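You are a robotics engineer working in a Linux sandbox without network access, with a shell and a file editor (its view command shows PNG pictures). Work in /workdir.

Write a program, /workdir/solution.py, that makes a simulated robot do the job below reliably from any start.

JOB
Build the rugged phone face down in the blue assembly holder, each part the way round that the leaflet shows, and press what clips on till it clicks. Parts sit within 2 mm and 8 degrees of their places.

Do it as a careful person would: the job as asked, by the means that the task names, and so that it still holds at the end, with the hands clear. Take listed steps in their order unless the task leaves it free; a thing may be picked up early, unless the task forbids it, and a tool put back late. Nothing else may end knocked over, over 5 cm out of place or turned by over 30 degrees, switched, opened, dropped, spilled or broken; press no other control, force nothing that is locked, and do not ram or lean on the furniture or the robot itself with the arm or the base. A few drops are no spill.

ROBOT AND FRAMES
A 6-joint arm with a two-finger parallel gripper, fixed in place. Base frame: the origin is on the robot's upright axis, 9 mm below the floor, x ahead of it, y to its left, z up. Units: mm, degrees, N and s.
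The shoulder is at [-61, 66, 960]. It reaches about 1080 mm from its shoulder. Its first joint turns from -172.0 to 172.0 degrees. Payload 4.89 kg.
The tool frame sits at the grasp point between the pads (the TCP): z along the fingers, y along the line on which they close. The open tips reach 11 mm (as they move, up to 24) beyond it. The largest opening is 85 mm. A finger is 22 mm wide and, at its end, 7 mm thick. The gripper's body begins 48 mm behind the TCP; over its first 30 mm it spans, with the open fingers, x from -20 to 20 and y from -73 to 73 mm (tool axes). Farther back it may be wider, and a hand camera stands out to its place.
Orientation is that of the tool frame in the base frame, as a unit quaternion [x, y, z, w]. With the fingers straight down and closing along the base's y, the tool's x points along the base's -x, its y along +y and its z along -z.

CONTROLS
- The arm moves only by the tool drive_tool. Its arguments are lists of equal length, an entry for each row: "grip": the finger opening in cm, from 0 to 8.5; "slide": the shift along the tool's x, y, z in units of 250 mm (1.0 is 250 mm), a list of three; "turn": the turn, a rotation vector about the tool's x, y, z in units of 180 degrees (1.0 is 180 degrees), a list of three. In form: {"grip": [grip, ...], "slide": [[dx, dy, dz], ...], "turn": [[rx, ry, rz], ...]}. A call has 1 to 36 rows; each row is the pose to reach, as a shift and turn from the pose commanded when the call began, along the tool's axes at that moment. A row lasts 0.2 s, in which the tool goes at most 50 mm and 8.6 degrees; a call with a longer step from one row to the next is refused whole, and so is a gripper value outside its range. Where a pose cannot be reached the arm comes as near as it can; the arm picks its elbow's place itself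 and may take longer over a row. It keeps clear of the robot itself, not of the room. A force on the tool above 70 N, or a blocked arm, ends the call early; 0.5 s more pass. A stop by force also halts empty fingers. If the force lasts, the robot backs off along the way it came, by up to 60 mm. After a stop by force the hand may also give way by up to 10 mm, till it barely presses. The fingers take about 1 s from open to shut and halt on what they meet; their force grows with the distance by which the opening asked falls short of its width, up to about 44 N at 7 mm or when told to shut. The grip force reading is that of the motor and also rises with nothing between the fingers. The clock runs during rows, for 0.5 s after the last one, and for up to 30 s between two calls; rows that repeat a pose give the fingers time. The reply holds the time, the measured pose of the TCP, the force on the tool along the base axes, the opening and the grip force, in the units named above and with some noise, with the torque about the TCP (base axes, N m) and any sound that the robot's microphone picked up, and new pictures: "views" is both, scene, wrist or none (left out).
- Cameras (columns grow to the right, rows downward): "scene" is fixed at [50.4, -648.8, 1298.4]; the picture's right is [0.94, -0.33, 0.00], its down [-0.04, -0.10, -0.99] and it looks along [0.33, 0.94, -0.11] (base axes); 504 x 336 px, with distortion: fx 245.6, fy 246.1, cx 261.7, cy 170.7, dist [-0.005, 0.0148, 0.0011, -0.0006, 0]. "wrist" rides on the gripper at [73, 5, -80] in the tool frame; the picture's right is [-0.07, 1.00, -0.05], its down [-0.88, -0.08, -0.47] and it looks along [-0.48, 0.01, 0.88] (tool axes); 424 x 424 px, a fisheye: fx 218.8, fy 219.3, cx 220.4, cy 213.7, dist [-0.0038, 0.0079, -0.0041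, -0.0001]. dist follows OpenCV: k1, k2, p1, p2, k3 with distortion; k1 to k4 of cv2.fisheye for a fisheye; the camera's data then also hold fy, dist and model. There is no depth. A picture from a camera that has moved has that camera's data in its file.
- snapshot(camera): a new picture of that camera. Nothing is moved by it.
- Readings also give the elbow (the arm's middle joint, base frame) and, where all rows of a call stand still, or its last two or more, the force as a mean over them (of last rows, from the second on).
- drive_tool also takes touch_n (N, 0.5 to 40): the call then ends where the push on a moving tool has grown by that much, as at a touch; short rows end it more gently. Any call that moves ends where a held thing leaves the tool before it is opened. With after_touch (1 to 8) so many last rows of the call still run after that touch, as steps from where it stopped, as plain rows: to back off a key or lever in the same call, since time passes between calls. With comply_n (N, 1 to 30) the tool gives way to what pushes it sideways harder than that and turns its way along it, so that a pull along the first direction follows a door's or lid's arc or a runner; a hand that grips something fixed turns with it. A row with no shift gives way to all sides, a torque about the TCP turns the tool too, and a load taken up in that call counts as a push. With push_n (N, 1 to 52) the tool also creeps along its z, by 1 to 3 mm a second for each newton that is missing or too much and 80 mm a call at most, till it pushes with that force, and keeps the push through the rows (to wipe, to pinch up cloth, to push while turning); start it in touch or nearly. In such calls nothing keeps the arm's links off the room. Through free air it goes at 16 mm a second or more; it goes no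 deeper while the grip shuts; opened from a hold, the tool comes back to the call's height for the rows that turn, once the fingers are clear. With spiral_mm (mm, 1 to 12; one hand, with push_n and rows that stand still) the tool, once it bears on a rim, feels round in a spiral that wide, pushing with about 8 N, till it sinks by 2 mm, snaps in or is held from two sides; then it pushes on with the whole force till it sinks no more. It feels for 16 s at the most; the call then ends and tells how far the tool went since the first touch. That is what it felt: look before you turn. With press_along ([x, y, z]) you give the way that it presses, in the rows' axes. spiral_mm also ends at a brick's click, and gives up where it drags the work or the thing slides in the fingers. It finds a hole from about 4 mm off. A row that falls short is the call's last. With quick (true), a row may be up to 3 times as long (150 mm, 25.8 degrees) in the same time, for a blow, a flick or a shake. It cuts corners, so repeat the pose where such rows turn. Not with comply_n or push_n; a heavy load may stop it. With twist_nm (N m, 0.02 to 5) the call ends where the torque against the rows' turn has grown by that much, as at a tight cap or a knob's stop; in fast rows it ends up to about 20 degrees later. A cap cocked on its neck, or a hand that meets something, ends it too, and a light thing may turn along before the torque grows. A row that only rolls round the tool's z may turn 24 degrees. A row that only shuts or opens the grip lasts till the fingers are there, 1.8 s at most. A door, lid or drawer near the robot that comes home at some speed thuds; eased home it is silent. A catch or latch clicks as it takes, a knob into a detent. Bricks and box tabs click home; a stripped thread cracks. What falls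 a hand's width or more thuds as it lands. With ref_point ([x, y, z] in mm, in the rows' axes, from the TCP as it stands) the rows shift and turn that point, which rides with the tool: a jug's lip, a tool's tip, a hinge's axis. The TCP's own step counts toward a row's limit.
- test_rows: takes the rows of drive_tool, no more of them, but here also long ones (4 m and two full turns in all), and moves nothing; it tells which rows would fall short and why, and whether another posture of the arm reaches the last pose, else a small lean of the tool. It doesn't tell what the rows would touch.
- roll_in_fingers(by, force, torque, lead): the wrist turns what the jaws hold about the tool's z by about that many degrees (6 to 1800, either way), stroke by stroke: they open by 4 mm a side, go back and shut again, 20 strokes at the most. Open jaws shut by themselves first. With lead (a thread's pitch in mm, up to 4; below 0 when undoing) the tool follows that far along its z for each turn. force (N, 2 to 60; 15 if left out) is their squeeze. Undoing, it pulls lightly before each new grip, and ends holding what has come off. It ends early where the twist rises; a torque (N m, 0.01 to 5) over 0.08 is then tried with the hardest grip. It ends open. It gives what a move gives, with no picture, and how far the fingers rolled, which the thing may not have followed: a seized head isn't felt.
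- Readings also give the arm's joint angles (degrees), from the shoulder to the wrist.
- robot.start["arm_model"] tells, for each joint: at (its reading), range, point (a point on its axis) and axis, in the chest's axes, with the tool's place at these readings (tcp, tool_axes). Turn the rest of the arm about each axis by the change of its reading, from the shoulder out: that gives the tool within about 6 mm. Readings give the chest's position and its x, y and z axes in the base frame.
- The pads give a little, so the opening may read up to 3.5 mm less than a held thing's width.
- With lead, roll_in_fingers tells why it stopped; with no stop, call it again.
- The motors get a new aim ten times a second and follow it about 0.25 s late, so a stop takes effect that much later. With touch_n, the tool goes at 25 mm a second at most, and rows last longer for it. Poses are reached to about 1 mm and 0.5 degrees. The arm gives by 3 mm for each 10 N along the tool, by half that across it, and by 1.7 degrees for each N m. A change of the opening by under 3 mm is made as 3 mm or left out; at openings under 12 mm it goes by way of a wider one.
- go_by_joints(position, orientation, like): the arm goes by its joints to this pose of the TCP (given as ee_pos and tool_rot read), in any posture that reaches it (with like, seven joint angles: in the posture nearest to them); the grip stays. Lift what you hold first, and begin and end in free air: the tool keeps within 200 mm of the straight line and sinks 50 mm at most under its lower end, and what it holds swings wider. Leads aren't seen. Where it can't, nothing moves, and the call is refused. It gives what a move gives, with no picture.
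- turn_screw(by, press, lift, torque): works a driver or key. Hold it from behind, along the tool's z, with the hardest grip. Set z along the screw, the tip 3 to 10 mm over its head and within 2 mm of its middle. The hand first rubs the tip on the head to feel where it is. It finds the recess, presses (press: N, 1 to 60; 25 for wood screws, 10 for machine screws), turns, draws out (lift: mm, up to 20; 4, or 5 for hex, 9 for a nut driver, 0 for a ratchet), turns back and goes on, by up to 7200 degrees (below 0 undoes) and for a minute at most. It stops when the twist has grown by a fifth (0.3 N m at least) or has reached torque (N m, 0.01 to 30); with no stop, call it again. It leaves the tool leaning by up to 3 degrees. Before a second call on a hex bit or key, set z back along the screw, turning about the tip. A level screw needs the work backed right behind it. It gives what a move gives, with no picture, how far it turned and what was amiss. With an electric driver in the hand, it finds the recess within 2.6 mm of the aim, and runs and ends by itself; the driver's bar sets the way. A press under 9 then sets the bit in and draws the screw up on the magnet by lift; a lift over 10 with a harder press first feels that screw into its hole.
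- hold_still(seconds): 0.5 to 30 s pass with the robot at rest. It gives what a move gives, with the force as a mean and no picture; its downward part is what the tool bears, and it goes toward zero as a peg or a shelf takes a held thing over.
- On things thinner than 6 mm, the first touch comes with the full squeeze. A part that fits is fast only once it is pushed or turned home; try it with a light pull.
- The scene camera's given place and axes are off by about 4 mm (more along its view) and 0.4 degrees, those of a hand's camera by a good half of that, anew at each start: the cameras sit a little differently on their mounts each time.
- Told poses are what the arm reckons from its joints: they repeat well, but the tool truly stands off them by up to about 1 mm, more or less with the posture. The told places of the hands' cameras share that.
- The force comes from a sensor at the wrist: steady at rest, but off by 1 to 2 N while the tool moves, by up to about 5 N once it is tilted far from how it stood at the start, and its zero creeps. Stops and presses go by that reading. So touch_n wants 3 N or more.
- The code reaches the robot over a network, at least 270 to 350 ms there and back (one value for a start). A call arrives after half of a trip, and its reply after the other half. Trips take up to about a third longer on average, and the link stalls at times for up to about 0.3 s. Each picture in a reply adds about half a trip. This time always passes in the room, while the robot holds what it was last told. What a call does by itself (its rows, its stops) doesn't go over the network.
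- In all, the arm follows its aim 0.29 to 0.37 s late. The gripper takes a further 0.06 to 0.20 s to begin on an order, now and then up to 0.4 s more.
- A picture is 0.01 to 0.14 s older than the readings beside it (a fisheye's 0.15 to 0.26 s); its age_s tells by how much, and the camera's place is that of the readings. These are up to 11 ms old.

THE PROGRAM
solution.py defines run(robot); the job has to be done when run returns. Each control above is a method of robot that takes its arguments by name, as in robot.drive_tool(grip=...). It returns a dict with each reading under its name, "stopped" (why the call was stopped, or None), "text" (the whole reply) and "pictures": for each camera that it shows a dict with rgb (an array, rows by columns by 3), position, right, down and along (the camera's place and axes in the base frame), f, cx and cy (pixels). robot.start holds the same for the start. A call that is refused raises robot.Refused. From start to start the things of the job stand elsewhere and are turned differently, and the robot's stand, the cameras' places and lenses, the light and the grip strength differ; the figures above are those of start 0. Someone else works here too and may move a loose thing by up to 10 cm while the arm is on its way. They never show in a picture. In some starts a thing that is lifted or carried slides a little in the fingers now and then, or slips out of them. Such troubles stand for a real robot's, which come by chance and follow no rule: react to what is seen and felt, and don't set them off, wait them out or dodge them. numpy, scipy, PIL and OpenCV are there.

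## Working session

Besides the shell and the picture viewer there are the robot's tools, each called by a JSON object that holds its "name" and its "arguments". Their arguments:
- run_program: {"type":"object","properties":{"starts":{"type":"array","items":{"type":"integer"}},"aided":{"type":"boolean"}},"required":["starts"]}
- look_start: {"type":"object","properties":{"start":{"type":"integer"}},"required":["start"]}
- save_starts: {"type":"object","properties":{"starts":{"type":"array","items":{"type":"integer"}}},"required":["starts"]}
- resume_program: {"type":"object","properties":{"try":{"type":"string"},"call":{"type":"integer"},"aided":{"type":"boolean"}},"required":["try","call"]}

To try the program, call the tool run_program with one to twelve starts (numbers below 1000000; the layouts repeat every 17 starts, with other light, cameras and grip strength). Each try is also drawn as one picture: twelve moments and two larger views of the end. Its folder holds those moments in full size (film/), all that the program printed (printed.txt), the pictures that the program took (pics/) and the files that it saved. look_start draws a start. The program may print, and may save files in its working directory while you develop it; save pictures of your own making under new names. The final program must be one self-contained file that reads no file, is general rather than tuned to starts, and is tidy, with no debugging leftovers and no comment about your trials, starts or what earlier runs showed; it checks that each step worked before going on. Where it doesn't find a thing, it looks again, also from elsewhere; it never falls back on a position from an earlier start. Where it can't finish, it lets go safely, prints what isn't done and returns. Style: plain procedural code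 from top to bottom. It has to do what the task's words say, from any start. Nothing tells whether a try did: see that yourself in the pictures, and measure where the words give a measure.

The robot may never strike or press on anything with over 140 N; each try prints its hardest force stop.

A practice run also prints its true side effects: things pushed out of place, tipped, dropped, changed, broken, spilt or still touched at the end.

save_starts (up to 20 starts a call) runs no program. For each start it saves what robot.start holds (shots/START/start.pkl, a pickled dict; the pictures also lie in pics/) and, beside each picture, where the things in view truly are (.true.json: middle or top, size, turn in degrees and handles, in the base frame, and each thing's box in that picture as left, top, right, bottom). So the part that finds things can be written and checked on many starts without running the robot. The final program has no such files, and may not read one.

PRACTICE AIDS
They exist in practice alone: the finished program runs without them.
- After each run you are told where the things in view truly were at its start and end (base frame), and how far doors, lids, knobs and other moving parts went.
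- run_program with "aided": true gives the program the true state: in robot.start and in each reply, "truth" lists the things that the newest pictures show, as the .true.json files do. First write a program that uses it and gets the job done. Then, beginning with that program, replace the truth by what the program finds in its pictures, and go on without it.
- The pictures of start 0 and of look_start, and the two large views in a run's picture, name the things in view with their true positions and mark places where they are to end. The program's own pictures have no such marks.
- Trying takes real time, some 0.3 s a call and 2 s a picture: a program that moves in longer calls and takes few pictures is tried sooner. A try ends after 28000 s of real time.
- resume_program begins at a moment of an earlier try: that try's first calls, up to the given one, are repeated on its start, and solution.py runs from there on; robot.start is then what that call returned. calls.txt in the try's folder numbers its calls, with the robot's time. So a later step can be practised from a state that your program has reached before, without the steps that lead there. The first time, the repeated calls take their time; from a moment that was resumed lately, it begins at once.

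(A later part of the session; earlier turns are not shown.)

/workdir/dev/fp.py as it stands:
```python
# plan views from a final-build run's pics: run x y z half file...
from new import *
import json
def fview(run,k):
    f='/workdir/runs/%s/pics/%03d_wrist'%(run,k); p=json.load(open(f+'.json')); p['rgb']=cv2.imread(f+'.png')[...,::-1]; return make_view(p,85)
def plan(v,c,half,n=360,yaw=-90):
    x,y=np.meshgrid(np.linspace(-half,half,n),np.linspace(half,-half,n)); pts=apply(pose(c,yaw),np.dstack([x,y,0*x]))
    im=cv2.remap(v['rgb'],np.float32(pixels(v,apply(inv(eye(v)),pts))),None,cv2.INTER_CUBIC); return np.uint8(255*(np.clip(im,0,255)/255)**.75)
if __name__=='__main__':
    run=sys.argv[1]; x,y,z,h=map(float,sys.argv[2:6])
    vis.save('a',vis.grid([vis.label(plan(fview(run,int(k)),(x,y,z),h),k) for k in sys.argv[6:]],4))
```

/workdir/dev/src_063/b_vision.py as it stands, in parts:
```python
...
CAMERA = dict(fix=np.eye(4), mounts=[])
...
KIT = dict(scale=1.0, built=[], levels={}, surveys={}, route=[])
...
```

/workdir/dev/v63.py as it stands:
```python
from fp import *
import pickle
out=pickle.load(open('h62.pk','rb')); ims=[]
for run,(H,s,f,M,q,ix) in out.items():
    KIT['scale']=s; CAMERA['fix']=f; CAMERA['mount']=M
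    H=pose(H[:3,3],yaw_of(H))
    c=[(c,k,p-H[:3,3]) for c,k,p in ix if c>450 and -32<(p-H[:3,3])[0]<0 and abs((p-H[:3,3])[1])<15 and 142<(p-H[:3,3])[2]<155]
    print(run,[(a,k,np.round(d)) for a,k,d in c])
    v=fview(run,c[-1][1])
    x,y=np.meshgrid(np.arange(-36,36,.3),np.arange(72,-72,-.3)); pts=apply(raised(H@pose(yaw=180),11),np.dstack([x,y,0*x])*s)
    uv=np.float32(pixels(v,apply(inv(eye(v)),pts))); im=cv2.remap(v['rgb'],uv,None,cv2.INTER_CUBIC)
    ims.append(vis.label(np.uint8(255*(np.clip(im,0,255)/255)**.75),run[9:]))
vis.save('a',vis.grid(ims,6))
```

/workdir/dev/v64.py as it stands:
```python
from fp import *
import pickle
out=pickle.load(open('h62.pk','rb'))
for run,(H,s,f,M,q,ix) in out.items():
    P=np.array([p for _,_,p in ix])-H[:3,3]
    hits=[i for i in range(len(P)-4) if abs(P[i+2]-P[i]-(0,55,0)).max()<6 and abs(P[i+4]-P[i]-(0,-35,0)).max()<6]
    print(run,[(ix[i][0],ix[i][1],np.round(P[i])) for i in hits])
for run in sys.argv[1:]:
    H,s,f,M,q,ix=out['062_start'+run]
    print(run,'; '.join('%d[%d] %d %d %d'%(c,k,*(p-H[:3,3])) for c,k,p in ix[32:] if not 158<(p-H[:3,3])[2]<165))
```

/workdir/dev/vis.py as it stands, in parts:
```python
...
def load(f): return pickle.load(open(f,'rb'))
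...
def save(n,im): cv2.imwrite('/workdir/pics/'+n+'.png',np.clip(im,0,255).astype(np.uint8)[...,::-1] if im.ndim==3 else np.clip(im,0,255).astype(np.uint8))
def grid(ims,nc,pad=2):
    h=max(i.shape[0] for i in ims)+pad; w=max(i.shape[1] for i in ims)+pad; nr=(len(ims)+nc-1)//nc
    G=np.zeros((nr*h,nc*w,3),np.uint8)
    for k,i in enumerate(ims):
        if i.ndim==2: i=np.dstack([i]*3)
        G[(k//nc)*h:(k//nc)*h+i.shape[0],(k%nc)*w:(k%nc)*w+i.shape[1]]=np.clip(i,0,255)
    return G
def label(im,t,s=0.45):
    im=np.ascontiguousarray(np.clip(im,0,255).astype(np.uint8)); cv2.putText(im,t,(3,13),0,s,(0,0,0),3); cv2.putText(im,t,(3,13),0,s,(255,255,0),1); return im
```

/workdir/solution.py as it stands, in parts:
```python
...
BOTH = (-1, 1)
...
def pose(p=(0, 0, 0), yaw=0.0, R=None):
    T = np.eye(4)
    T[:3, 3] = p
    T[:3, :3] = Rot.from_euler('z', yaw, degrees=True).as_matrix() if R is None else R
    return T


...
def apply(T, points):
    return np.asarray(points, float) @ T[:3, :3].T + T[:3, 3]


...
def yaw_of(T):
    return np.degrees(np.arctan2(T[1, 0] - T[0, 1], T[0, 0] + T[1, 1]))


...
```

{"name": "run_program", "arguments": {"starts": [291,292,293,294,295,296,297,298,299,300,305,307]}}

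```text
start 291: the program ran to its end; ended at 1569 s after 738 calls; force stops 0; side effects: none; picture: runs/063_start291/film.png
truly, at the start (base frame, mm): touch screen module middle [741.0, 563.0, 759.0], turned 86.0 degrees; logic board middle [876.0, 549.0, 759.0], turned -91.0 degrees; green port board middle [799.0, 108.0, 761.0], turned -113.0 degrees; rugged phone battery middle [864.0, 466.0, 760.0], turned -95.0 degrees; metal mid frame middle [732.0, 479.0, 760.0], turned -95.0 degrees; orange back shell middle [719.0, 388.0, 762.0], turned 83.0 degrees; black lens guard middle [801.0, 32.0, 761.0], turned -91.0 degrees; module board middle [826.0, 32.0, 752.0], turned -91.0 degrees
truly, at the end (base frame, mm): orange back shell middle [850.0, 237.0, 768.0], turned -95.0 degrees; black lens guard middle [888.0, 241.0, 774.0], turned 85.0 degrees; black rubber bumper middle [902.0, 213.0, 774.0], turned 76.0 degrees; black rubber bumper middle [797.0, 261.0, 774.0], turned -96.0 degrees; black rubber bumper middle [905.0, 252.0, 774.0], turned -132.0 degrees; black rubber bumper middle [794.0, 222.0, 774.0], turned 83.0 degrees; leaflet middle [1141.0, 217.0, 875.0], turned -102.0 degrees; module board middle [825.0, 33.0, 752.0], turned -91.0 degrees; phone parts board middle [785.0, 474.0, 755.0], turned -95.0 degrees; square microscope column middle [741.0, -173.0, 770.0], turned -95.0 degrees
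The phone is built.

start 292: the program ran to its end; ended at 1520 s after 747 calls; force stops 0; side effects: none; picture: runs/063_start292/film.png
truly, at the start (base frame, mm): touch screen module middle [660.0, 572.0, 751.0], turned -89.0 degrees; logic board middle [794.0, 578.0, 751.0], turned 75.0 degrees; ringer speaker middle [759.0, -43.0, 753.0], turned 75.0 degrees; green port board middle [724.0, 119.0, 753.0], turned -79.0 degrees; rugged phone battery middle [794.0, 491.0, 752.0], turned -89.0 degrees; metal mid frame middle [662.0, 488.0, 752.0], turned -89.0 degrees; copper shield can middle [815.0, 2.0, 753.0], turned -95.0 degrees; orange link strip middle [795.0, 409.0, 752.0], turned -89.0 degrees; orange back shell middle [664.0, 405.0, 754.0], turned -89.0 degrees; black lens guard middle [712.0, 38.0, 753.0], turned -95.0 degrees; module board middle [739.0, 36.0, 744.0], turned -95.0 degrees; square microscope column middle [638.0, -162.0, 765.0], turned -96.0 degrees
truly, at the end (base frame, mm): touch screen module middle [758.0, 239.0, 748.0], turned -96.0 degrees; metal mid frame middle [758.0, 239.0, 753.0], turned -96.0 degrees; orange back shell middle [758.0, 239.0, 760.0], turned -96.0 degrees; black lens guard middle [797.0, 242.0, 765.0], turned 84.0 degrees; black rubber bumper middle [810.0, 214.0, 765.0], turned -106.0 degrees; black rubber bumper middle [707.0, 264.0, 765.0], turned -102.0 degrees; black rubber bumper middle [814.0, 253.0, 765.0], turned -102.0 degrees; black rubber bumper middle [703.0, 226.0, 765.0], turned -53.0 degrees; leaflet middle [1053.0, 170.0, 876.0], turned -102.0 degrees; module board middle [739.0, 36.0, 744.0], turned -96.0 degrees; phone parts board middle [715.0, 490.0,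 746.0], turned -89.0 degrees; square microscope column middle [638.0, -162.0, 765.0], turned -96.0 degrees
The phone is built.

start 293: the program ran to its end; ended at 1596 s after 747 calls; force stops 0; side effects: none; picture: runs/063_start293/film.png
truly, at the start (base frame, mm): touch screen module middle [561.0, 670.0, 746.0], turned -86.0 degrees; logic board middle [692.0, 679.0, 745.0], turned 105.0 degrees; ringer speaker middle [650.0, 79.0, 748.0], turned -113.0 degrees; rugged phone battery middle [701.0, 593.0, 747.0], turned -86.0 degrees; metal mid frame middle [566.0, 584.0, 746.0], turned -86.0 degrees; copper shield can middle [704.0, 125.0, 747.0], turned -98.0 degrees; orange link strip middle [707.0, 508.0, 746.0], turned -86.0 degrees; orange back shell middle [571.0, 499.0, 749.0], turned -86.0 degrees; black lens guard middle [608.0, 165.0, 747.0], turned -98.0 degrees
truly, at the end (base frame, mm): touch screen module middle [703.0, 359.0, 743.0], turned -89.0 degrees; metal mid frame middle [703.0, 359.0, 747.0], turned -89.0 degrees; orange back shell middle [703.0, 359.0, 755.0], turned -89.0 degrees; black lens guard middle [742.0, 366.0, 760.0], turned -88.0 degrees; black rubber bumper middle [759.0, 340.0, 760.0], turned -98.0 degrees; black rubber bumper middle [648.0, 337.0, 760.0], turned -96.0 degrees; black rubber bumper middle [758.0, 380.0, 760.0], turned -97.0 degrees; black rubber bumper middle [647.0, 377.0, 760.0], turned -82.0 degrees; leaflet middle [953.0, 324.0, 856.0], turned -95.0 degrees; module board middle [633.0, 161.0, 738.0], turned -98.0 degrees; phone parts board middle [620.0, 588.0, 741.0], turned -86.0 degrees; square microscope column middle [639.0, -64.0, 755.0], turned -89.0 degrees
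The phone is built.

start 294: the program ran to its end; ended at 1609 s after 762 calls; force stops 0; side effects: none; picture: runs/063_start294/film.png
truly, at the start (base frame, mm): touch screen module middle [593.0, 706.0, 751.0], turned -74.0 degrees; logic board middle [717.0, 741.0, 750.0], turned -74.0 degrees; ringer speaker middle [788.0, 135.0, 752.0], turned -95.0 degrees; green port board middle [690.0, 265.0, 752.0], turned -65.0 degrees; rugged phone battery middle [739.0, 662.0, 752.0], turned -74.0 degrees; metal mid frame middle [615.0, 627.0, 751.0], turned -74.0 degrees; orange link strip middle [761.0, 584.0, 751.0], turned -74.0 degrees; orange back shell middle [637.0, 548.0, 754.0], turned -74.0 degrees; black lens guard middle [713.0, 194.0, 751.0], turned -75.0 degrees; square microscope column middle [685.0, 3.0, 764.0], turned -85.0 degrees; black column foot middle [619.0, -121.0, 763.0], turned -85.0 degrees; stand parts board middle [747.0, -70.0, 744.0], turned -85.0 degrees; white focus mount middle [749.0, -109.0, 771.0], turned -85.0 degrees; module board middle [739.0, 201.0, 743.0], turned -75.0 degrees
truly, at the end (base frame, mm): orange back shell middle [723.0, 423.0, 759.0], turned -85.0 degrees; black lens guard middle [760.0, 432.0, 765.0], turned 95.0 degrees; black rubber bumper middle [777.0, 408.0, 765.0], turned -62.0 degrees; black rubber bumper middle [672.0, 400.0, 765.0], turned -75.0 degrees; black rubber bumper middle [669.0, 437.0, 765.0], turned -71.0 degrees; black rubber bumper middle [774.0, 446.0, 765.0], turned -93.0 degrees; leaflet middle [1009.0, 475.0, 874.0], turned -94.0 degrees; module board middle [739.0, 200.0, 743.0], turned -75.0 degrees; phone parts board middle [665.0, 641.0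, 746.0], turned -74.0 degrees; square microscope column middle [685.0, 3.0, 764.0], turned -85.0 degrees
The phone is built.

start 295: the program ran to its end; ended at 1430 s after 710 calls; force stops 0; side effects: none; picture: runs/063_start295/film.png
truly, at the start (base frame, mm): touch screen module middle [487.0, 649.0, 759.0], turned -86.0 degrees; logic board middle [618.0, 659.0, 758.0], turned 114.0 degrees; ringer speaker middle [601.0, 77.0, 760.0], turned -91.0 degrees; green port board middle [553.0, 235.0, 760.0], turned -91.0 degrees; rugged phone battery middle [621.0, 577.0, 760.0], turned -86.0 degrees; metal mid frame middle [493.0, 567.0, 759.0], turned -86.0 degrees; large camera middle [654.0, 234.0, 760.0], turned -84.0 degrees; copper shield can middle [653.0, 126.0, 760.0], turned 109.0 degrees; white card reader middle [602.0, 177.0, 760.0], turned 82.0 degrees; orange link strip middle [627.0, 497.0, 759.0], turned -86.0 degrees; orange back shell middle [499.0, 485.0, 762.0], turned -86.0 degrees; black lens guard middle [552.0, 156.0, 760.0], turned -91.0 degrees; phone parts board middle [544.0, 571.0, 754.0], turned -86.0 degrees
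truly, at the end (base frame, mm): metal mid frame middle [636.0, 360.0, 761.0], turned -87.0 degrees; orange back shell middle [636.0, 360.0, 768.0], turned -87.0 degrees; black lens guard middle [672.0, 369.0, 773.0], turned -87.0 degrees; black rubber bumper middle [584.0, 339.0, 773.0], turned 105.0 degrees; black rubber bumper middle [687.0, 382.0, 773.0], turned 96.0 degrees; black rubber bumper middle [582.0, 376.0, 773.0], turned -93.0 degrees; black rubber bumper middle [689.0, 344.0, 773.0], turned 59.0 degrees; leaflet middle [899.0, 455.0, 881.0], turned -91.0 degrees; module board middle [577.0, 156.0, 751.0], turned -91.0 degrees; phone parts board middle [544.0, 571.0, 754.0], turned -86.0 degrees; square microscope column middle [581.0, -57.0, 772.0], turned -87.0 degrees
The phone is built.

start 296: the program ran to its end; ended at 1592 s after 749 calls; force stops 0; side effects: none; picture: runs/063_start296/film.png
truly, at the start (base frame, mm): touch screen module middle [547.0, 758.0, 760.0], turned 94.0 degrees; logic board middle [686.0, 766.0, 759.0], turned -88.0 degrees; ringer speaker middle [714.0, 155.0, 761.0], turned -112.0 degrees; green port board middle [631.0, 290.0, 761.0], turned -109.0 degrees; rugged phone battery middle [687.0, 680.0, 761.0], turned -87.0 degrees; metal mid frame middle [555.0, 673.0, 760.0], turned -87.0 degrees; copper shield can middle [762.0, 212.0, 761.0], turned -79.0 degrees; orange link strip middle [692.0, 598.0, 760.0], turned -87.0 degrees; orange back shell middle [560.0, 589.0, 763.0], turned 93.0 degrees; black lens guard middle [652.0, 216.0, 761.0], turned -79.0 degrees; square microscope column middle [615.0, 41.0, 771.0], turned -87.0 degrees; module board middle [678.0, 221.0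, 752.0], turned -79.0 degrees; black column foot middle [547.0, -76.0, 770.0], turned -87.0 degrees; stand parts board middle [672.0, -32.0, 753.0], turned -87.0 degrees
truly, at the end (base frame, mm): orange back shell middle [667.0, 461.0, 769.0], turned -87.0 degrees; black lens guard middle [704.0, 470.0, 774.0], turned 93.0 degrees; black rubber bumper middle [613.0, 440.0, 774.0], turned -129.0 degrees; black rubber bumper middle [720.0, 483.0, 774.0], turned -76.0 degrees; black rubber bumper middle [612.0, 478.0, 774.0], turned -77.0 degrees; black rubber bumper middle [722.0, 445.0, 774.0], turned 118.0 degrees; leaflet middle [949.0, 467.0, 870.0], turned -81.0 degrees; module board middle [678.0, 221.0, 752.0], turned -79.0 degrees; phone parts board middle [608.0, 676.0, 755.0], turned -87.0 degrees; square microscope column middle [615.0, 41.0, 771.0], turned -87.0 degrees
The phone is built.

start 297: the program ran to its end; ended at 1470 s after 718 calls; force stops 0; side effects: none; picture: runs/063_start297/film.png
truly, at the start (base frame, mm): touch screen module middle [676.0, 523.0, 750.0], turned -91.0 degrees; logic board middle [809.0, 524.0, 749.0], turned -95.0 degrees; ringer speaker middle [666.0, -75.0, 750.0], turned 70.0 degrees; green port board middle [722.0, 75.0, 750.0], turned 26.0 degrees; rugged phone battery middle [811.0, 435.0, 751.0], turned -91.0 degrees; metal mid frame middle [675.0, 437.0, 750.0], turned -91.0 degrees; copper shield can middle [737.0, -65.0, 750.0], turned -131.0 degrees; white card reader middle [704.0, -103.0, 750.0], turned -131.0 degrees; orange link strip middle [810.0, 350.0, 750.0], turned -91.0 degrees; orange back shell middle [674.0, 350.0, 753.0], turned -91.0 degrees; black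 lens guard middle [676.0, 20.0, 750.0], turned -131.0 degrees; module board middle [695.0, 4.0, 741.0], turned -131.0 degrees; square microscope column middle [654.0, -192.0, 763.0], turned -95.0 degrees
truly, at the end (base frame, mm): metal mid frame middle [766.0, 211.0, 751.0], turned -95.0 degrees; orange back shell middle [766.0, 211.0, 759.0], turned -96.0 degrees; black lens guard middle [806.0, 214.0, 764.0], turned -96.0 degrees; black rubber bumper middle [713.0, 237.0, 765.0], turned 99.0 degrees; black rubber bumper middle [824.0, 225.0, 765.0], turned -134.0 degrees; black rubber bumper middle [709.0, 197.0, 765.0], turned -136.0 degrees; black rubber bumper middle [820.0, 186.0, 765.0], turned -101.0 degrees; leaflet middle [987.0, 98.0, 862.0], turned -93.0 degrees; module board middle [695.0, 4.0, 741.0], turned -131.0 degrees; phone parts board middle [729.0, 436.0, 745.0], turned -91.0 degrees; square microscope column middle [654.0, -192.0, 763.0], turned -95.0 degrees
The phone is built.

start 298: the program ran to its end; ended at 2668 s after 1125 calls; force stops 0; side effects: none; picture: runs/063_start298/film.png
truly, at the start (base frame, mm): touch screen module middle [710.0, 601.0, 752.0], turned -91.0 degrees; logic board middle [839.0, 600.0, 752.0], turned 71.0 degrees; ringer speaker middle [767.0, 67.0, 753.0], turned 109.0 degrees; green port board middle [691.0, 196.0, 753.0], turned 80.0 degrees; rugged phone battery middle [836.0, 517.0, 753.0], turned -91.0 degrees; metal mid frame middle [709.0, 519.0, 753.0], turned -91.0 degrees; orange link strip middle [835.0, 437.0, 753.0], turned -91.0 degrees; orange back shell middle [707.0, 438.0, 755.0], turned -91.0 degrees; black lens guard middle [699.0, 129.0, 753.0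], turned -81.0 degrees; module board middle [727.0, 134.0, 744.0], turned -81.0 degrees; square microscope column middle [651.0, -76.0, 765.0], turned -96.0 degrees
truly, at the end (base frame, mm): touch screen module middle [771.0, 328.0, 749.0], turned -97.0 degrees; metal mid frame middle [771.0, 328.0, 754.0], turned -96.0 degrees; orange back shell middle [771.0, 328.0, 761.0], turned -96.0 degrees; black lens guard middle [809.0, 331.0, 766.0], turned 84.0 degrees; black rubber bumper middle [825.0, 341.0, 766.0], turned 99.0 degrees; black rubber bumper middle [717.0, 315.0, 766.0], turned -86.0 degrees; black rubber bumper middle [721.0, 352.0, 766.0], turned -85.0 degrees; black rubber bumper middle [821.0, 304.0, 766.0], turned -67.0 degrees; module board middle [728.0, 133.0, 744.0], turned -81.0 degrees; leaflet middle [1074.0, 326.0, 873.0], turned -83.0 degrees; phone parts board middle [760.0, 519.0, 747.0], turned -91.0 degrees; square microscope column middle [651.0, -76.0, 765.0], turned -96.0 degrees
The phone is built.

start 299: the program ran to its end; ended at 1549 s after 757 calls; force stops 0; side effects: none; picture: runs/063_start299/film.png
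truly, at the start (base frame, mm): touch screen module middle [761.0, 502.0, 755.0], turned -102.0 degrees; logic board middle [893.0, 469.0, 755.0], turned 84.0 degrees; rugged phone battery middle [875.0, 391.0, 756.0], turned -102.0 degrees; metal mid frame middle [743.0, 419.0, 756.0], turned -102.0 degrees; orange back shell middle [726.0, 335.0, 758.0], turned -102.0 degrees; black lens guard middle [731.0, -64.0, 757.0], turned -76.0 degrees
truly, at the end (base frame, mm): orange back shell middle [788.0, 158.0, 764.0], turned -97.0 degrees; black lens guard middle [827.0, 161.0, 770.0], turned 83.0 degrees; black rubber bumper middle [840.0, 132.0, 770.0], turned 104.0 degrees; black rubber bumper middle [845.0, 171.0, 770.0], turned -53.0 degrees; black rubber bumper middle [735.0, 184.0, 770.0], turned -53.0 degrees; black rubber bumper middle [731.0, 145.0, 770.0], turned -89.0 degrees; leaflet middle [1063.0, 179.0, 880.0], turned -94.0 degrees; module board middle [756.0, -58.0, 747.0], turned -76.0 degrees; phone parts board middle [796.0, 408.0, 750.0], turned -102.0 degrees; square microscope column middle [665.0, -242.0, 768.0], turned -97.0 degrees
The phone is built.

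start 300: the program ran to its end; ended at 1518 s after 728 calls; force stops 0; side effects: none; picture: runs/063_start300/film.png
truly, at the start (base frame, mm): touch screen module middle [624.0, 725.0, 745.0], turned -92.0 degrees; logic board middle [751.0, 722.0, 744.0], turned 100.0 degrees; ringer speaker middle [700.0, 113.0, 746.0], turned -91.0 degrees; green port board middle [655.0, 272.0, 746.0], turned -91.0 degrees; rugged phone battery middle [751.0, 640.0, 746.0], turned -92.0 degrees; metal mid frame middle [621.0, 643.0, 745.0], turned -92.0 degrees; orange link strip middle [748.0, 560.0, 745.0], turned -92.0 degrees; orange back shell middle [619.0, 561.0, 748.0], turned -92.0 degrees; black lens guard middle [653.0, 193.0, 745.0], turned -91.0 degrees; module board middle [678.0, 192.0, 737.0], turned -91.0 degrees; square microscope column middle [615.0, -31.0, 758.0], turned -91.0 degrees
truly, at the end (base frame, mm): orange back shell middle [696.0, 381.0, 753.0], turned -90.0 degrees; black lens guard middle [733.0, 387.0, 758.0], turned -90.0 degrees; black rubber bumper middle [749.0, 361.0, 759.0], turned 68.0 degrees; black rubber bumper middle [749.0, 399.0, 759.0], turned -98.0 degrees; black rubber bumper middle [643.0, 362.0, 759.0], turned -83.0 degrees; black rubber bumper middle [643.0, 400.0, 759.0], turned 107.0 degrees; leaflet middle [943.0, 421.0, 874.0], turned -94.0 degrees; module board middle [678.0, 192.0, 737.0], turned -91.0 degrees; phone parts board middle [673.0, 642.0, 740.0], turned -92.0 degrees; square microscope column middle [615.0, -31.0, 758.0], turned -91.0 degrees
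The phone is built.

start 305: the program ran to its end; ended at 1445 s after 723 calls; force stops 0; side effects: none; picture: runs/063_start305/film.png
truly, at the start (base frame, mm): touch screen module middle [539.0, 732.0, 763.0], turned -85.0 degrees; logic board middle [667.0, 736.0, 762.0], turned 97.0 degrees; ringer speaker middle [731.0, 119.0, 764.0], turned -71.0 degrees; rugged phone battery middle [675.0, 651.0, 764.0], turned -87.0 degrees; metal mid frame middle [544.0, 645.0, 763.0], turned -87.0 degrees; copper shield can middle [759.0, 187.0, 763.0], turned 130.0 degrees; orange back shell middle [548.0, 561.0, 766.0], turned -87.0 degrees; black lens guard middle [657.0, 178.0, 763.0], turned -71.0 degrees
truly, at the end (base frame, mm): metal mid frame middle [679.0, 413.0, 764.0], turned -88.0 degrees; orange back shell middle [679.0, 413.0, 771.0], turned -88.0 degrees; black lens guard middle [717.0, 421.0, 777.0], turned 92.0 degrees; black rubber bumper middle [732.0, 434.0, 777.0], turned 111.0 degrees; black rubber bumper middle [626.0, 392.0, 777.0], turned 108.0 degrees; black rubber bumper middle [625.0, 430.0, 777.0], turned 108.0 degrees; black rubber bumper middle [733.0, 396.0, 777.0], turned 110.0 degrees; leaflet middle [973.0, 361.0, 889.0], turned -88.0 degrees; module board middle [681.0, 186.0, 755.0], turned -71.0 degrees; phone parts board middle [597.0, 647.0, 758.0], turned -87.0 degrees; square microscope column middle [620.0, -7.0, 774.0], turned -88.0 degrees
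The phone is built.

start 307: the program ran to its end; ended at 1624 s after 775 calls; force stops 0; side effects: none; picture: runs/063_start307/film.png
truly, at the start (base frame, mm): touch screen module middle [614.0, 736.0, 752.0], turned -78.0 degrees; logic board middle [747.0, 765.0, 752.0], turned 86.0 degrees; ringer speaker middle [788.0, 156.0, 754.0], turned -82.0 degrees; green port board middle [716.0, 307.0, 754.0], turned -82.0 degrees; rugged phone battery middle [763.0, 679.0, 753.0], turned -78.0 degrees; metal mid frame middle [631.0, 652.0, 753.0], turned -78.0 degrees; copper shield can middle [833.0, 215.0, 754.0], turned 87.0 degrees; orange link strip middle [780.0, 596.0, 753.0], turned -78.0 degrees; orange back shell middle [648.0, 569.0, 755.0], turned -78.0 degrees; black lens guard middle [728.0, 228.0, 754.0], turned -82.0 degrees; square microscope column middle [700.0, 25.0, 762.0], turned -85.0 degrees; black column foot middle [638.0, -90.0, 762.0], turned -85.0 degrees; module board middle [752.0, 231.0, 744.0], turned -82.0 degrees; stand parts board middle [757.0, -43.0, 745.0], turned -85.0 degrees; white focus mount middle [758.0, -79.0, 769.0], turned -85.0 degrees; stereo microscope head middle [872.0, -61.0, 794.0], turned -85.0 degrees
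truly, at the end (base frame, mm): metal mid frame middle [732.0, 450.0, 754.0], turned -85.0 degrees; orange back shell middle [732.0, 450.0, 761.0], turned -85.0 degrees; black lens guard middle [770.0, 461.0, 767.0], turned 95.0 degrees; black rubber bumper middle [676.0, 464.0, 767.0], turned -107.0 degrees; black rubber bumper middle [785.0, 475.0, 767.0], turned 100.0 degrees; black rubber bumper middle [679.0, 425.0, 767.0], turned -59.0 degrees; black rubber bumper middle [789.0, 436.0, 767.0], turned -76.0 degrees; leaflet middle [1018.0, 469.0, 874.0], turned -98.0 degrees; module board middle [752.0, 231.0, 744.0], turned -82.0 degrees; phone parts board middle [684.0, 663.0, 747.0], turned -78.0 degrees; square microscope column middle [700.0, 25.0, 762.0], turned -85.0 degrees
The phone is built.
```

```bash
cd /workdir/dev; sed -i "s/062_/063_/g; s/h62.pk/h63.pk/g" v62.py v63.py v64.py && sed -i 's/H@pose(yaw=180),11/H,11/' v63.py && python v62.py | head -12 && python v63.py && python v64.py 298
```

```text
063_start291 (849.1 236.5 753.7 y-95.2) 0.968 0.9 156
063_start292 (758.0 239.2 745.6 y-96.1) 0.964 0.88 156
063_start293 (702.4 358.7 740.4 y-89.1) 0.992 0.89 156
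063_start294 (722.4 422.9 745.7 y-84.9) 0.944 0.86 160
063_start295 (635.6 360.1 753.8 y-87.1) 0.943 0.89 154
063_start296 (666.6 461.2 754.8 y-87.1) 0.97 0.91 156
063_start297 (766.1 210.6 744.3 y-95.1) 0.995 0.9 157
063_start298 (770.8 327.9 747.2 y-96.4) 0.933 0.89 299
063_start299 (788.5 159.3 749.4 y-96.5) 0.985 0.88 156
063_start300 (696.3 380.5 739.2 y-90.8) 0.945 0.89 158
063_start305 (678.9 412.8 757.5 y-88.1) 0.957 0.9 156
063_start307 (731.5 449.9 747.0 y-84.8) 0.982 0.88 160
063_start291 [(521, 576, array([-20.,   7., 150.]))]
063_start292 [(522, 576, array([-22.,   4., 152.]))]
063_start293 [(527, 582, array([-22.,  -2., 147.]))]
063_start294 [(541, 598, array([-23.,   5., 148.]))]
063_start295 [(490, 541, array([-20.,   4., 148.]))]
063_start296 [(524, 580, array([-13.,  -4., 146.]))]
063_start297 [(492, 543, array([-15.,   4., 151.])), (499, 551, array([-15.,   4., 151.]))]
063_start298 [(900, 969, array([-21.,   6., 145.]))]
063_start299 [(524, 578, array([-21.,   4., 148.]))]
063_start300 [(506, 558, array([-17.,   2., 149.]))]
063_start305 [(505, 557, array([-24.,  -3., 150.]))]
063_start307 [(546, 602, array([-24.,   5., 151.]))]
063_start291 []
063_start292 []
063_start293 []
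063_start294 []
063_start295 []
063_start296 []
063_start297 []
063_start298 [(539, 596, array([-61., 200., 190.])), (549, 607, array([  7.,  48., 191.])), (559, 617, array([-98.,  38., 190.])), (578, 637, array([-61., 199., 190.])), (598, 658, array([-61., 199., 191.])), (608, 668, array([-100.,  200.,  190.])), (618, 678, array([-110.,  201.,  190.])), (632, 693, array([-111.,  200.,  191.])), (647, 709, array([-126.,  199.,  191.])), (662, 724, array([-110.,  215.,  191.])), (676, 739, array([-115.,  201.,  191.])), (690, 753, array([-116.,  201.,  190.])), (705, 769, array([-111.,  187.,  190.])), (720, 784, array([-129.,  208.,  191.])), (734, 799, array([-118.,  202.,  191.])), (749, 814, array([-103.,  205.,  191.])), (763, 829, array([-116.,  202.,  190.])), (778, 844, array([-125.,  191.,  191.])), (793, 860, array([-121.,  217.,  190.])), (807, 874, array([-115.,  202.,  191.])), (821, 888, array([-115.,  203.,  190.])), (836, 904, array([-103.,  194.,  191.])), (846, 914, array([-100.,  200.,  191.])), (856, 924, array([-116.,  225.,  191.])), (875, 944, array([-61., 199., 191.]))]
063_start299 []
063_start300 []
063_start305 []
063_start307 []
298 74[94] -112 273 137; 80[101] -142 274 117; 87[110] -80 10 109; 101[127] -98 191 137; 103[129] -143 192 118; 109[136] -80 10 113; 135[166] -21 -202 142; 137[169] -27 -246 122; 145[178] 42 -82 119; 166[201] -148 -110 142; 168[203] -164 -68 122; 174[210] 44 -65 119; 192[230] -59 -119 142; 194[232] -104 -119 123; 201[240] 59 55 119; 221[262] -72 -97 140; 223[264] -63 -52 120; 231[273] -56 -65 117; 256[300] -16 -228 142; 258[302] -27 -186 123; 264[308] -39 72 120; 280[325] 83 313 145; 291[337] -26 189 136; 293[339] 17 188 117; 303[350] -52 6 114; 320[368] 21 0 144; 330[378] 9 -234 142; 332[381] -32 -224 123; 338[387] -45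 22 121; 356[406] 21 -1 144; 366[416] 27 -126 142; 368[418] 25 -83 122; 374[425] 47 71 121; 390[441] 21 0 144; 400[452] 25 -151 143; 402[454] -108 -121 165; 404[456] -109 -196 165; 406[458] -108 -271 165; 408[460] -28 -121 165; 410[462] -28 -196 165; 412[464] -28 -271 165; 414[466] 51 -121 165; 416[468] 51 -196 165; 418[470] 51 -271 165; 428[481] 27 -153 142; 430[483] 21 -196 122; 437[490] -61 22 121; 452[506] 21 -1 144; 462[516] -3 -210 141; 464[518] -47 -218 123; 470[525] -60 -6 120; 484[539] -26 195 129; 486[541] -25 191 110; 494[550] -102 12 105; 511[567] 22 0 144; 513[569] 8 111 139; 515[571] 9 110 120; 528[585] -69 190 141; 530[587] -114 191 122; 539[596] -60 199 189; 541[598] -111 199 190; 543[600] -61 254 190; 545[602] -10 199 190; 547[605] -60 163 190; 549[607] 7 47 190; 551[609] -42 47 190; 553[611] 7 103 190; 555[613] 57 48 189; 557[615] 7 12 190; 559[617] -98 38 190; 561[619] -148 37 190; 563[621] -99 93 190; 565[623] -49 37 190; 567[625] -98 2 190; 578[637] -61 199 190; 580[639] -111 198 190; 582[641] -62 253 190; 584[643] -11 198 190; 586[645] -60 163 190; 598[658] -61 198 191; 600[660] -111 198 190; 602[662] -61 253 190; 604[664] -11 198 190; 606[666] -61 164 190; 608[668] -100 200 190; 610[670] -150 200 191; 612[672] -99 255 190; 614[674] -48 199 190; 616[676] -99 165 190; 618[678] -110 200 190; 620[681] -161 200 190; 622[683] -111 255 190; 624[685] -60 200 190; 626[687] -110 166 190; 632[693] -111 200 191; 634[695] -160 200 191; 636[697] -110 255 190; 638[699] -61 200 190; 640[701] -110 166 190; 647[709] -126 198 190; 649[711] -176 198 190; 651[713] -125 254 190; 653[715] -75 199 190; 655[717] -125 164 190; 662[724] -109 215 190; 664[726] -159 215 190; 666[728] -110 270 190; 668[730] -60 215 191; 670[732] -110 180 190; 676[739] -115 201 190; 678[741] -165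 200 190; 680[743] -115 255 190; 682[745] -64 200 190; 684[747] -114 166 190; 690[753] -115 200 190; 692[755] -164 200 190; 694[757] -115 255 190; 696[759] -64 200 190; 698[761] -115 166 190; 705[769] -110 186 190; 707[771] -159 186 191; 709[773] -110 241 190; 711[775] -59 186 189; 713[777] -109 150 190; 720[784] -128 208 191; 722[786] -178 208 191; 724[788] -128 263 190; 726[790] -78 208 190; 728[792] -127 173 190; 734[799] -117 202 191; 736[801] -167 202 190; 738[803] -118 256 189; 740[805] -68 202 189; 742[807] -118 167 191; 749[814] -102 205 190; 751[816] -152 204 190; 753[818] -103 259 190; 755[820] -53 204 190; 757[822] -103 169 190; 763[829] -116 202 189; 765[831] -165 202 190; 767[833] -115 256 190; 769[835] -65 202 190; 771[837] -115 167 190; 778[844] -125 190 190; 780[846] -175 190 191; 782[848] -125 245 189; 784[850] -75 190 190; 786[852] -125 156 190; 793[860] -120 217 190; 795[862] -171 216 189; 797[864] -120 271 190; 799[866] -70 216 190; 801[868] -120 181 190; 807[874] -115 202 190; 809[876] -165 202 190; 811[878] -115 256 190; 813[880] -65 201 190; 815[882] -115 167 191; 821[888] -115 202 189; 823[890] -164 202 190; 825[892] -115 257 190; 827[894] -65 202 191; 829[897] -115 167 190; 836[904] -103 193 191; 838[906] -152 193 190; 840[908] -102 249 189; 842[910] -51 194 190; 844[912] -101 159 190; 846[914] -99 200 190; 848[916] -149 200 190; 850[918] -100 255 190; 852[920] -49 200 190; 854[922] -100 165 190; 856[924] -116 224 190; 858[926] -165 225 190; 860[928] -115 279 190; 862[930] -65 224 190; 864[932] -115 190 190; 875[944] -60 199 190; 877[946] -111 199 190; 879[948] -60 253 190; 881[950] -10 199 190; 883[952] -60 163 190; 885[954] -54 189 142; 887[956] -9 191 123; 893[962] -64 8 122; 900[969] -21 5 145; 928[998] -100 110 139; 930[1000] -145 112 120; 938[1008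] -80 9 120; 966[1037] -75 -164 142; 968[1039] -82 -119 122; 975[1046] 28 -77 135; 1002[1073] -158 -228 142; 1004[1075] -203 -230 123; 1012[1083] -131 33 135; 1036[1108] -165 -183 142; 1038[1110] -211 -183 123; 1044[1116] -134 -3 135; 1068[1140] -43 -215 142; 1070[1142] -90 -214 122; 1076[1148] -20 22 134; 1101[1174] -148 -273 141; 1103[1176] -193 -272 122; 1109[1182] -25 -15 135
```

View /workdir/pics/a.png

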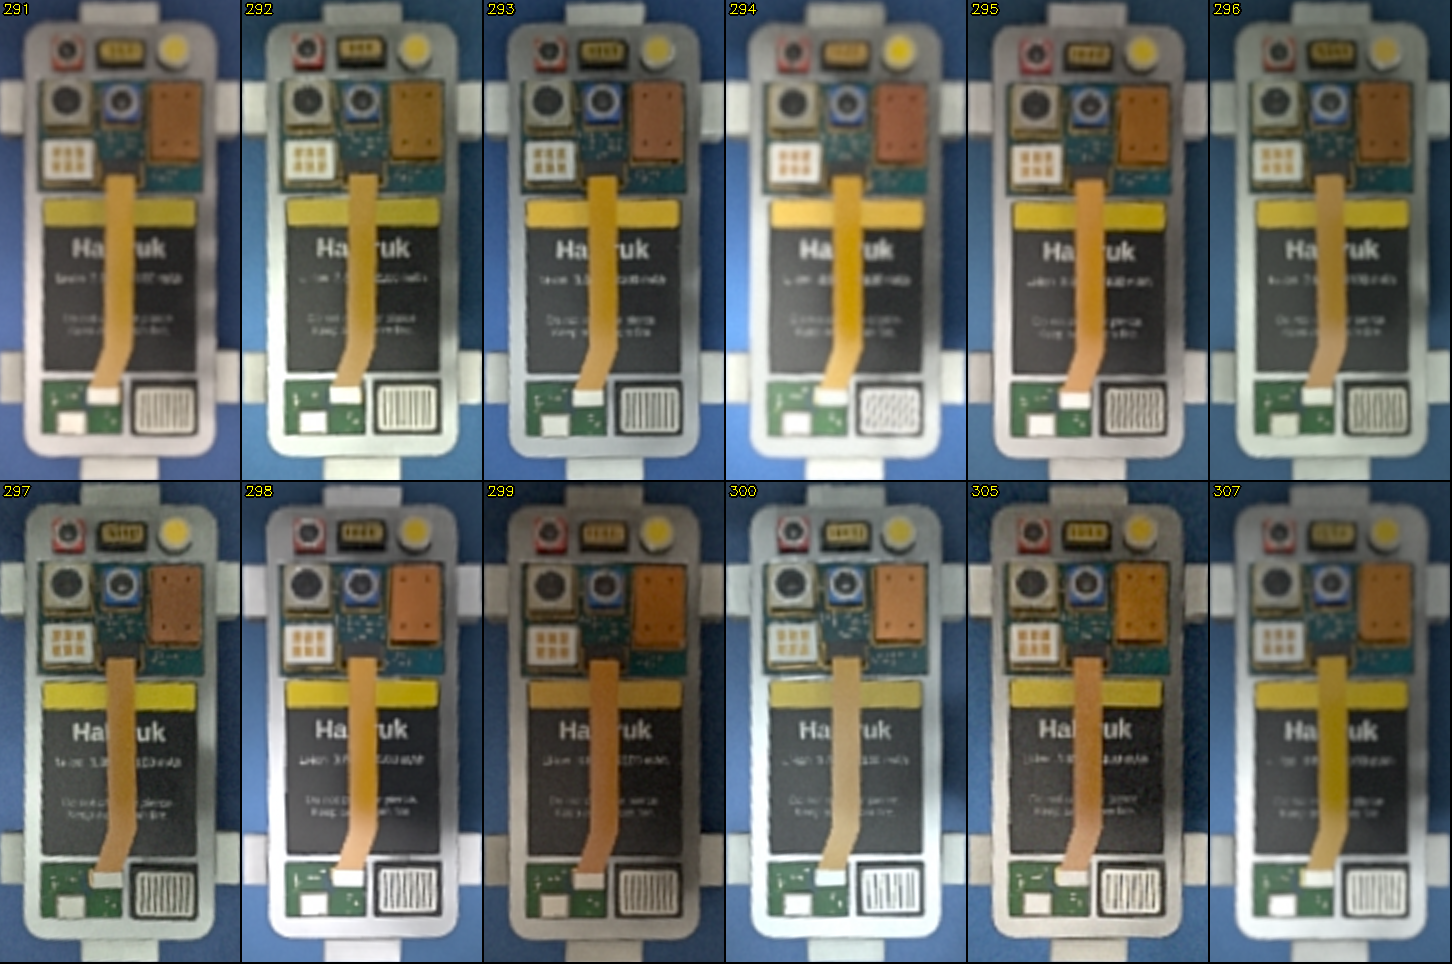

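```bash
cd /workdir/dev && cat > v71.py <<'EOF'
from fp import *
import pickle
out=pickle.load(open('h63.pk','rb')); ims=[]
def show(run,k,c,half):
    H,s,f,M,q,ix=out['063_start'+run]; KIT['scale']=s; CAMERA['fix']=f; CAMERA['mount']=M
    ims.append(vis.label(plan(fview('063_start'+run,k),H[:3,3]+c,half,290),'%s/%d'%(run,k)))
show('298',617,(-98,38,0),80); show('298',637,(-61,199,0),80); show('298',658,(-90,199,0),80)
for k in (678,693,709,724,739,753,769,784,799,829,860,874,888,904,914,924,944): show('298',k,(-100,205,0),80)
vis.save('a',vis.grid(ims,5))
EOF
python v71.py; sed -n 528,540p ../runs/063_start298/calls.txt | tr '\n' ';'
```

```text
528 1121.2 s snapshot;529 1124.0 s drive_tool;530 1124.4 s snapshot;531 1126.5 s drive_tool;532 1128.6 s drive_tool;533 1130.7 s drive_tool;534 1132.2 s drive_tool;535 1135.1 s drive_tool;536 1136.9 s drive_tool;537 1138.6 s drive_tool;538 1142.2 s drive_tool;539 1142.7 s snapshot;540 1144.7 s drive_tool;
```

View /workdir/pics/a.png

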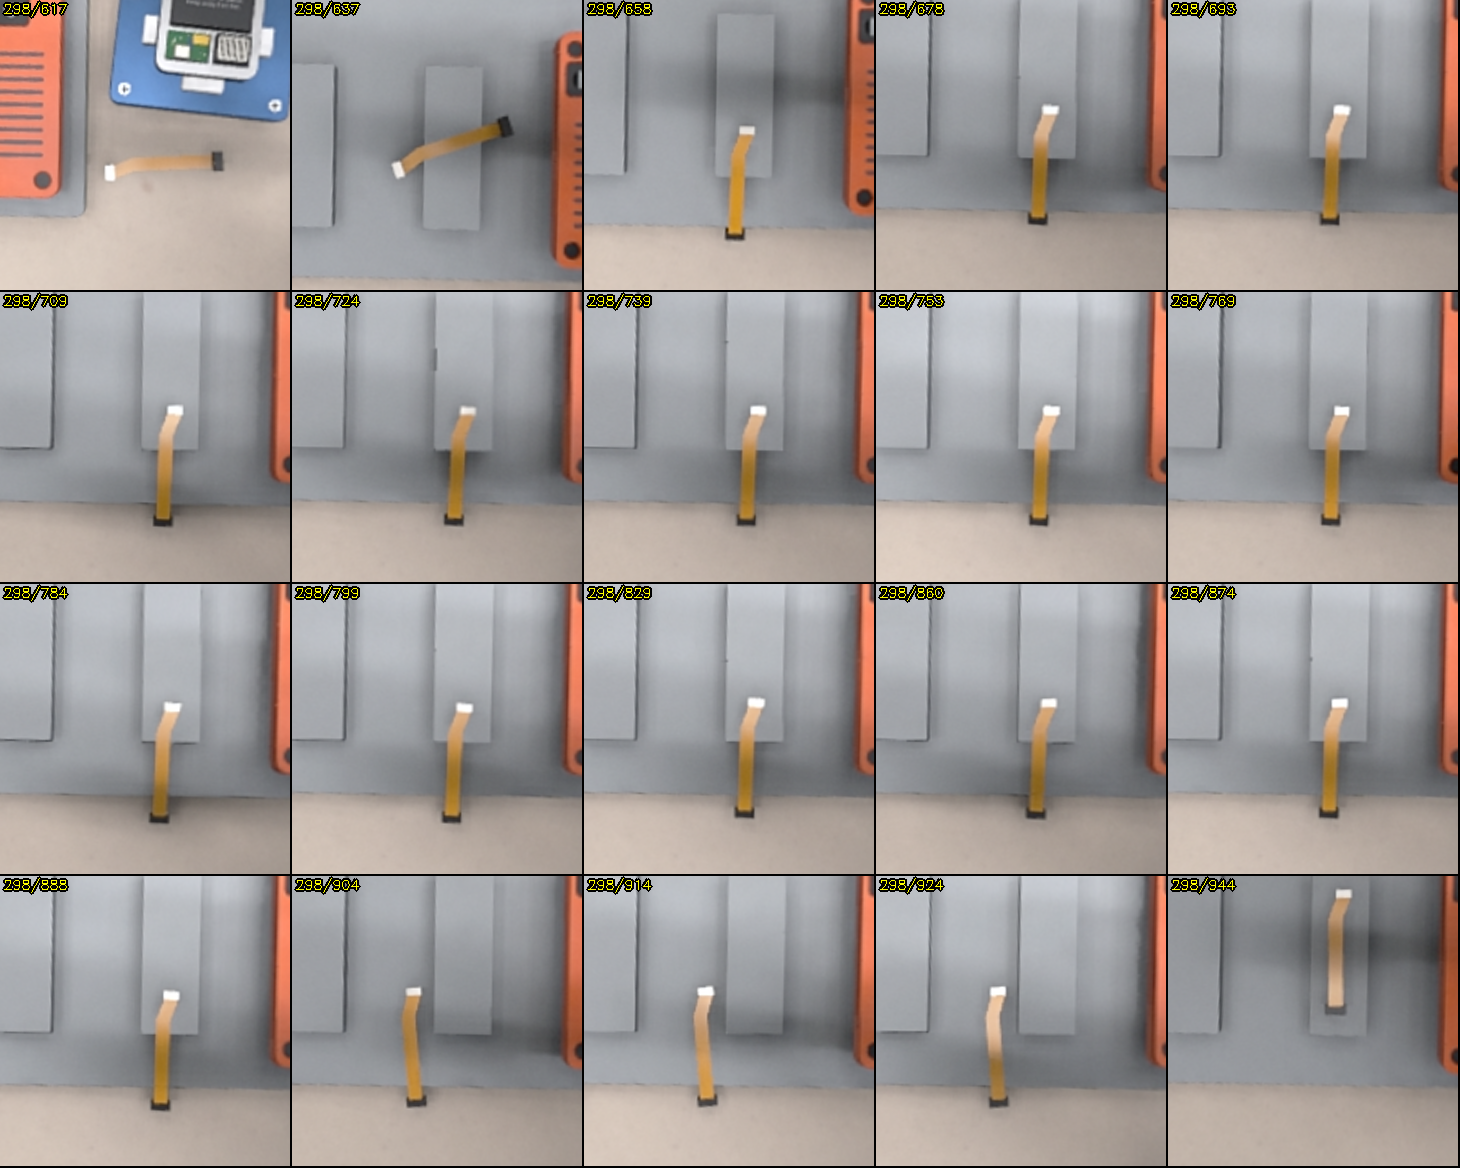

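```bash
cd /workdir/dev; cat > v72.py <<'EOF'
from fp import *
import pickle
out=pickle.load(open('h63.pk','rb'))
E={291:[(850,237,768,-95),(888,241,774,85),(902,213,774),(797,261,774),(905,252,774),(794,222,774)],
292:[(758,239,760,-96),(797,242,765,84),(810,214,765),(707,264,765),(814,253,765),(703,226,765)],
293:[(703,359,755,-89),(742,366,760,-88),(759,340,760),(648,337,760),(758,380,760),(647,377,760)],
294:[(723,423,759,-85),(760,432,765,95),(777,408,765),(672,400,765),(669,437,765),(774,446,765)],
295:[(636,360,768,-87),(672,369,773,-87),(584,339,773),(687,382,773),(582,376,773),(689,344,773)],
296:[(667,461,769,-87),(704,470,774,93),(613,440,774),(720,483,774),(612,478,774),(722,445,774)],
297:[(766,211,759,-96),(806,214,764,-96),(713,237,765),(824,225,765),(709,197,765),(820,186,765)],
298:[(771,328,761,-96),(809,331,766,84),(825,341,766),(717,315,766),(721,352,766),(821,304,766)],
299:[(788,158,764,-97),(827,161,770,83),(840,132,770),(845,171,770),(735,184,770),(731,145,770)],
300:[(696,381,753,-90),(733,387,758,-90),(749,361,759),(749,399,759),(643,362,759),(643,400,759)],
305:[(679,413,771,-88),(717,421,777,92),(732,434,777),(626,392,777),(625,430,777),(733,396,777)],
307:[(732,450,761,-85),(770,461,767,95),(676,464,767),(785,475,767),(679,425,767),(789,436,767)]}
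for n,(sh,g,*bs) in E.items():
    H,s,*_=out['063_start%d'%n]; H=pose(H[:3,3],yaw_of(H)); S=pose(sh[:3],sh[3])
    d=lambda T,p,q:np.linalg.norm(apply(T,s*np.array(p))-q[:3])
    print(n,'shell %.1f mm %.1f deg; guard %.1f mm %.0f deg; worst bumper %.1f mm'%(d(H,(0,0,14.1),sh),sh[3]-yaw_of(H),d(S,(-7,39.5,5.3),g),(g[3]-sh[3]+90)%180-90,max(min(d(S,(20*i,56*j,5.5),q) for i in BOTH for j in BOTH) for q in bs)))
EOF
python v72.py; cmp ../solution.py ../runs/063_start298/solution.py && echo same; grep -nE "open\(|pickle|truth|import os|imwrite" ../solution.py
```

```text
291 shell 1.2 mm 0.2 deg; guard 1.2 mm 0 deg; worst bumper 1.1 mm
292 shell 0.8 mm 0.1 deg; guard 0.5 mm 0 deg; worst bumper 0.9 mm
293 shell 0.9 mm 0.1 deg; guard 0.7 mm 1 deg; worst bumper 1.3 mm
294 shell 0.6 mm -0.1 deg; guard 1.4 mm 0 deg; worst bumper 1.2 mm
295 shell 1.0 mm 0.1 deg; guard 1.0 mm 0 deg; worst bumper 0.9 mm
296 shell 0.7 mm 0.1 deg; guard 0.9 mm 0 deg; worst bumper 1.5 mm
297 shell 0.8 mm -0.9 deg; guard 0.4 mm 0 deg; worst bumper 1.1 mm
298 shell 0.7 mm 0.4 deg; guard 0.7 mm 0 deg; worst bumper 0.2 mm
299 shell 1.5 mm -0.5 deg; guard 1.3 mm 0 deg; worst bumper 0.9 mm
300 shell 0.7 mm 0.8 deg; guard 0.7 mm 0 deg; worst bumper 1.4 mm
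305 shell 0.2 mm 0.1 deg; guard 1.0 mm 0 deg; worst bumper 0.8 mm
307 shell 0.6 mm -0.2 deg; guard 1.1 mm 0 deg; worst bumper 1.1 mm
same
```

View /workdir/runs/063_start298/film.png

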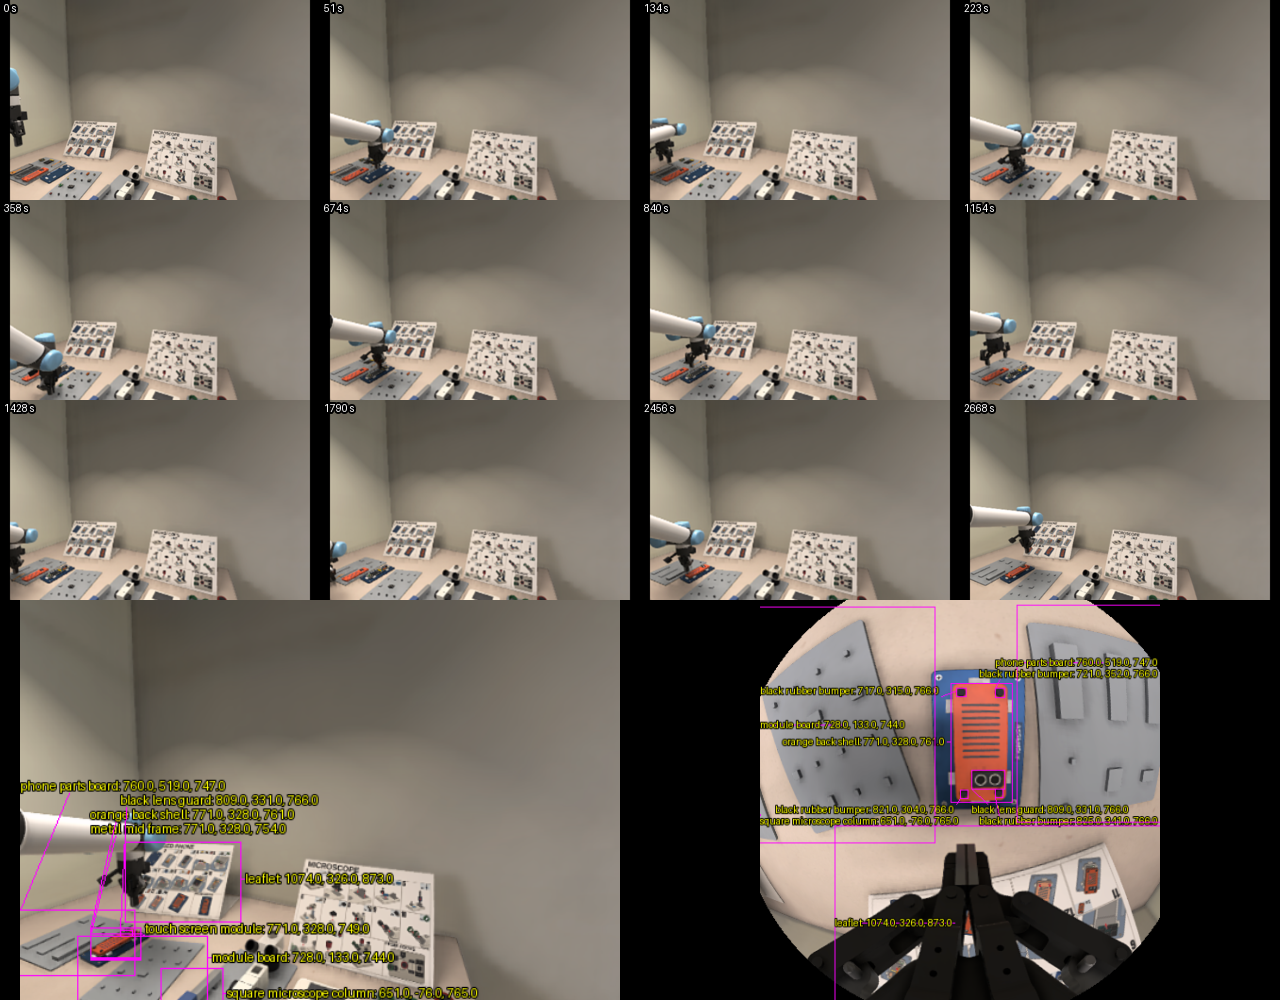

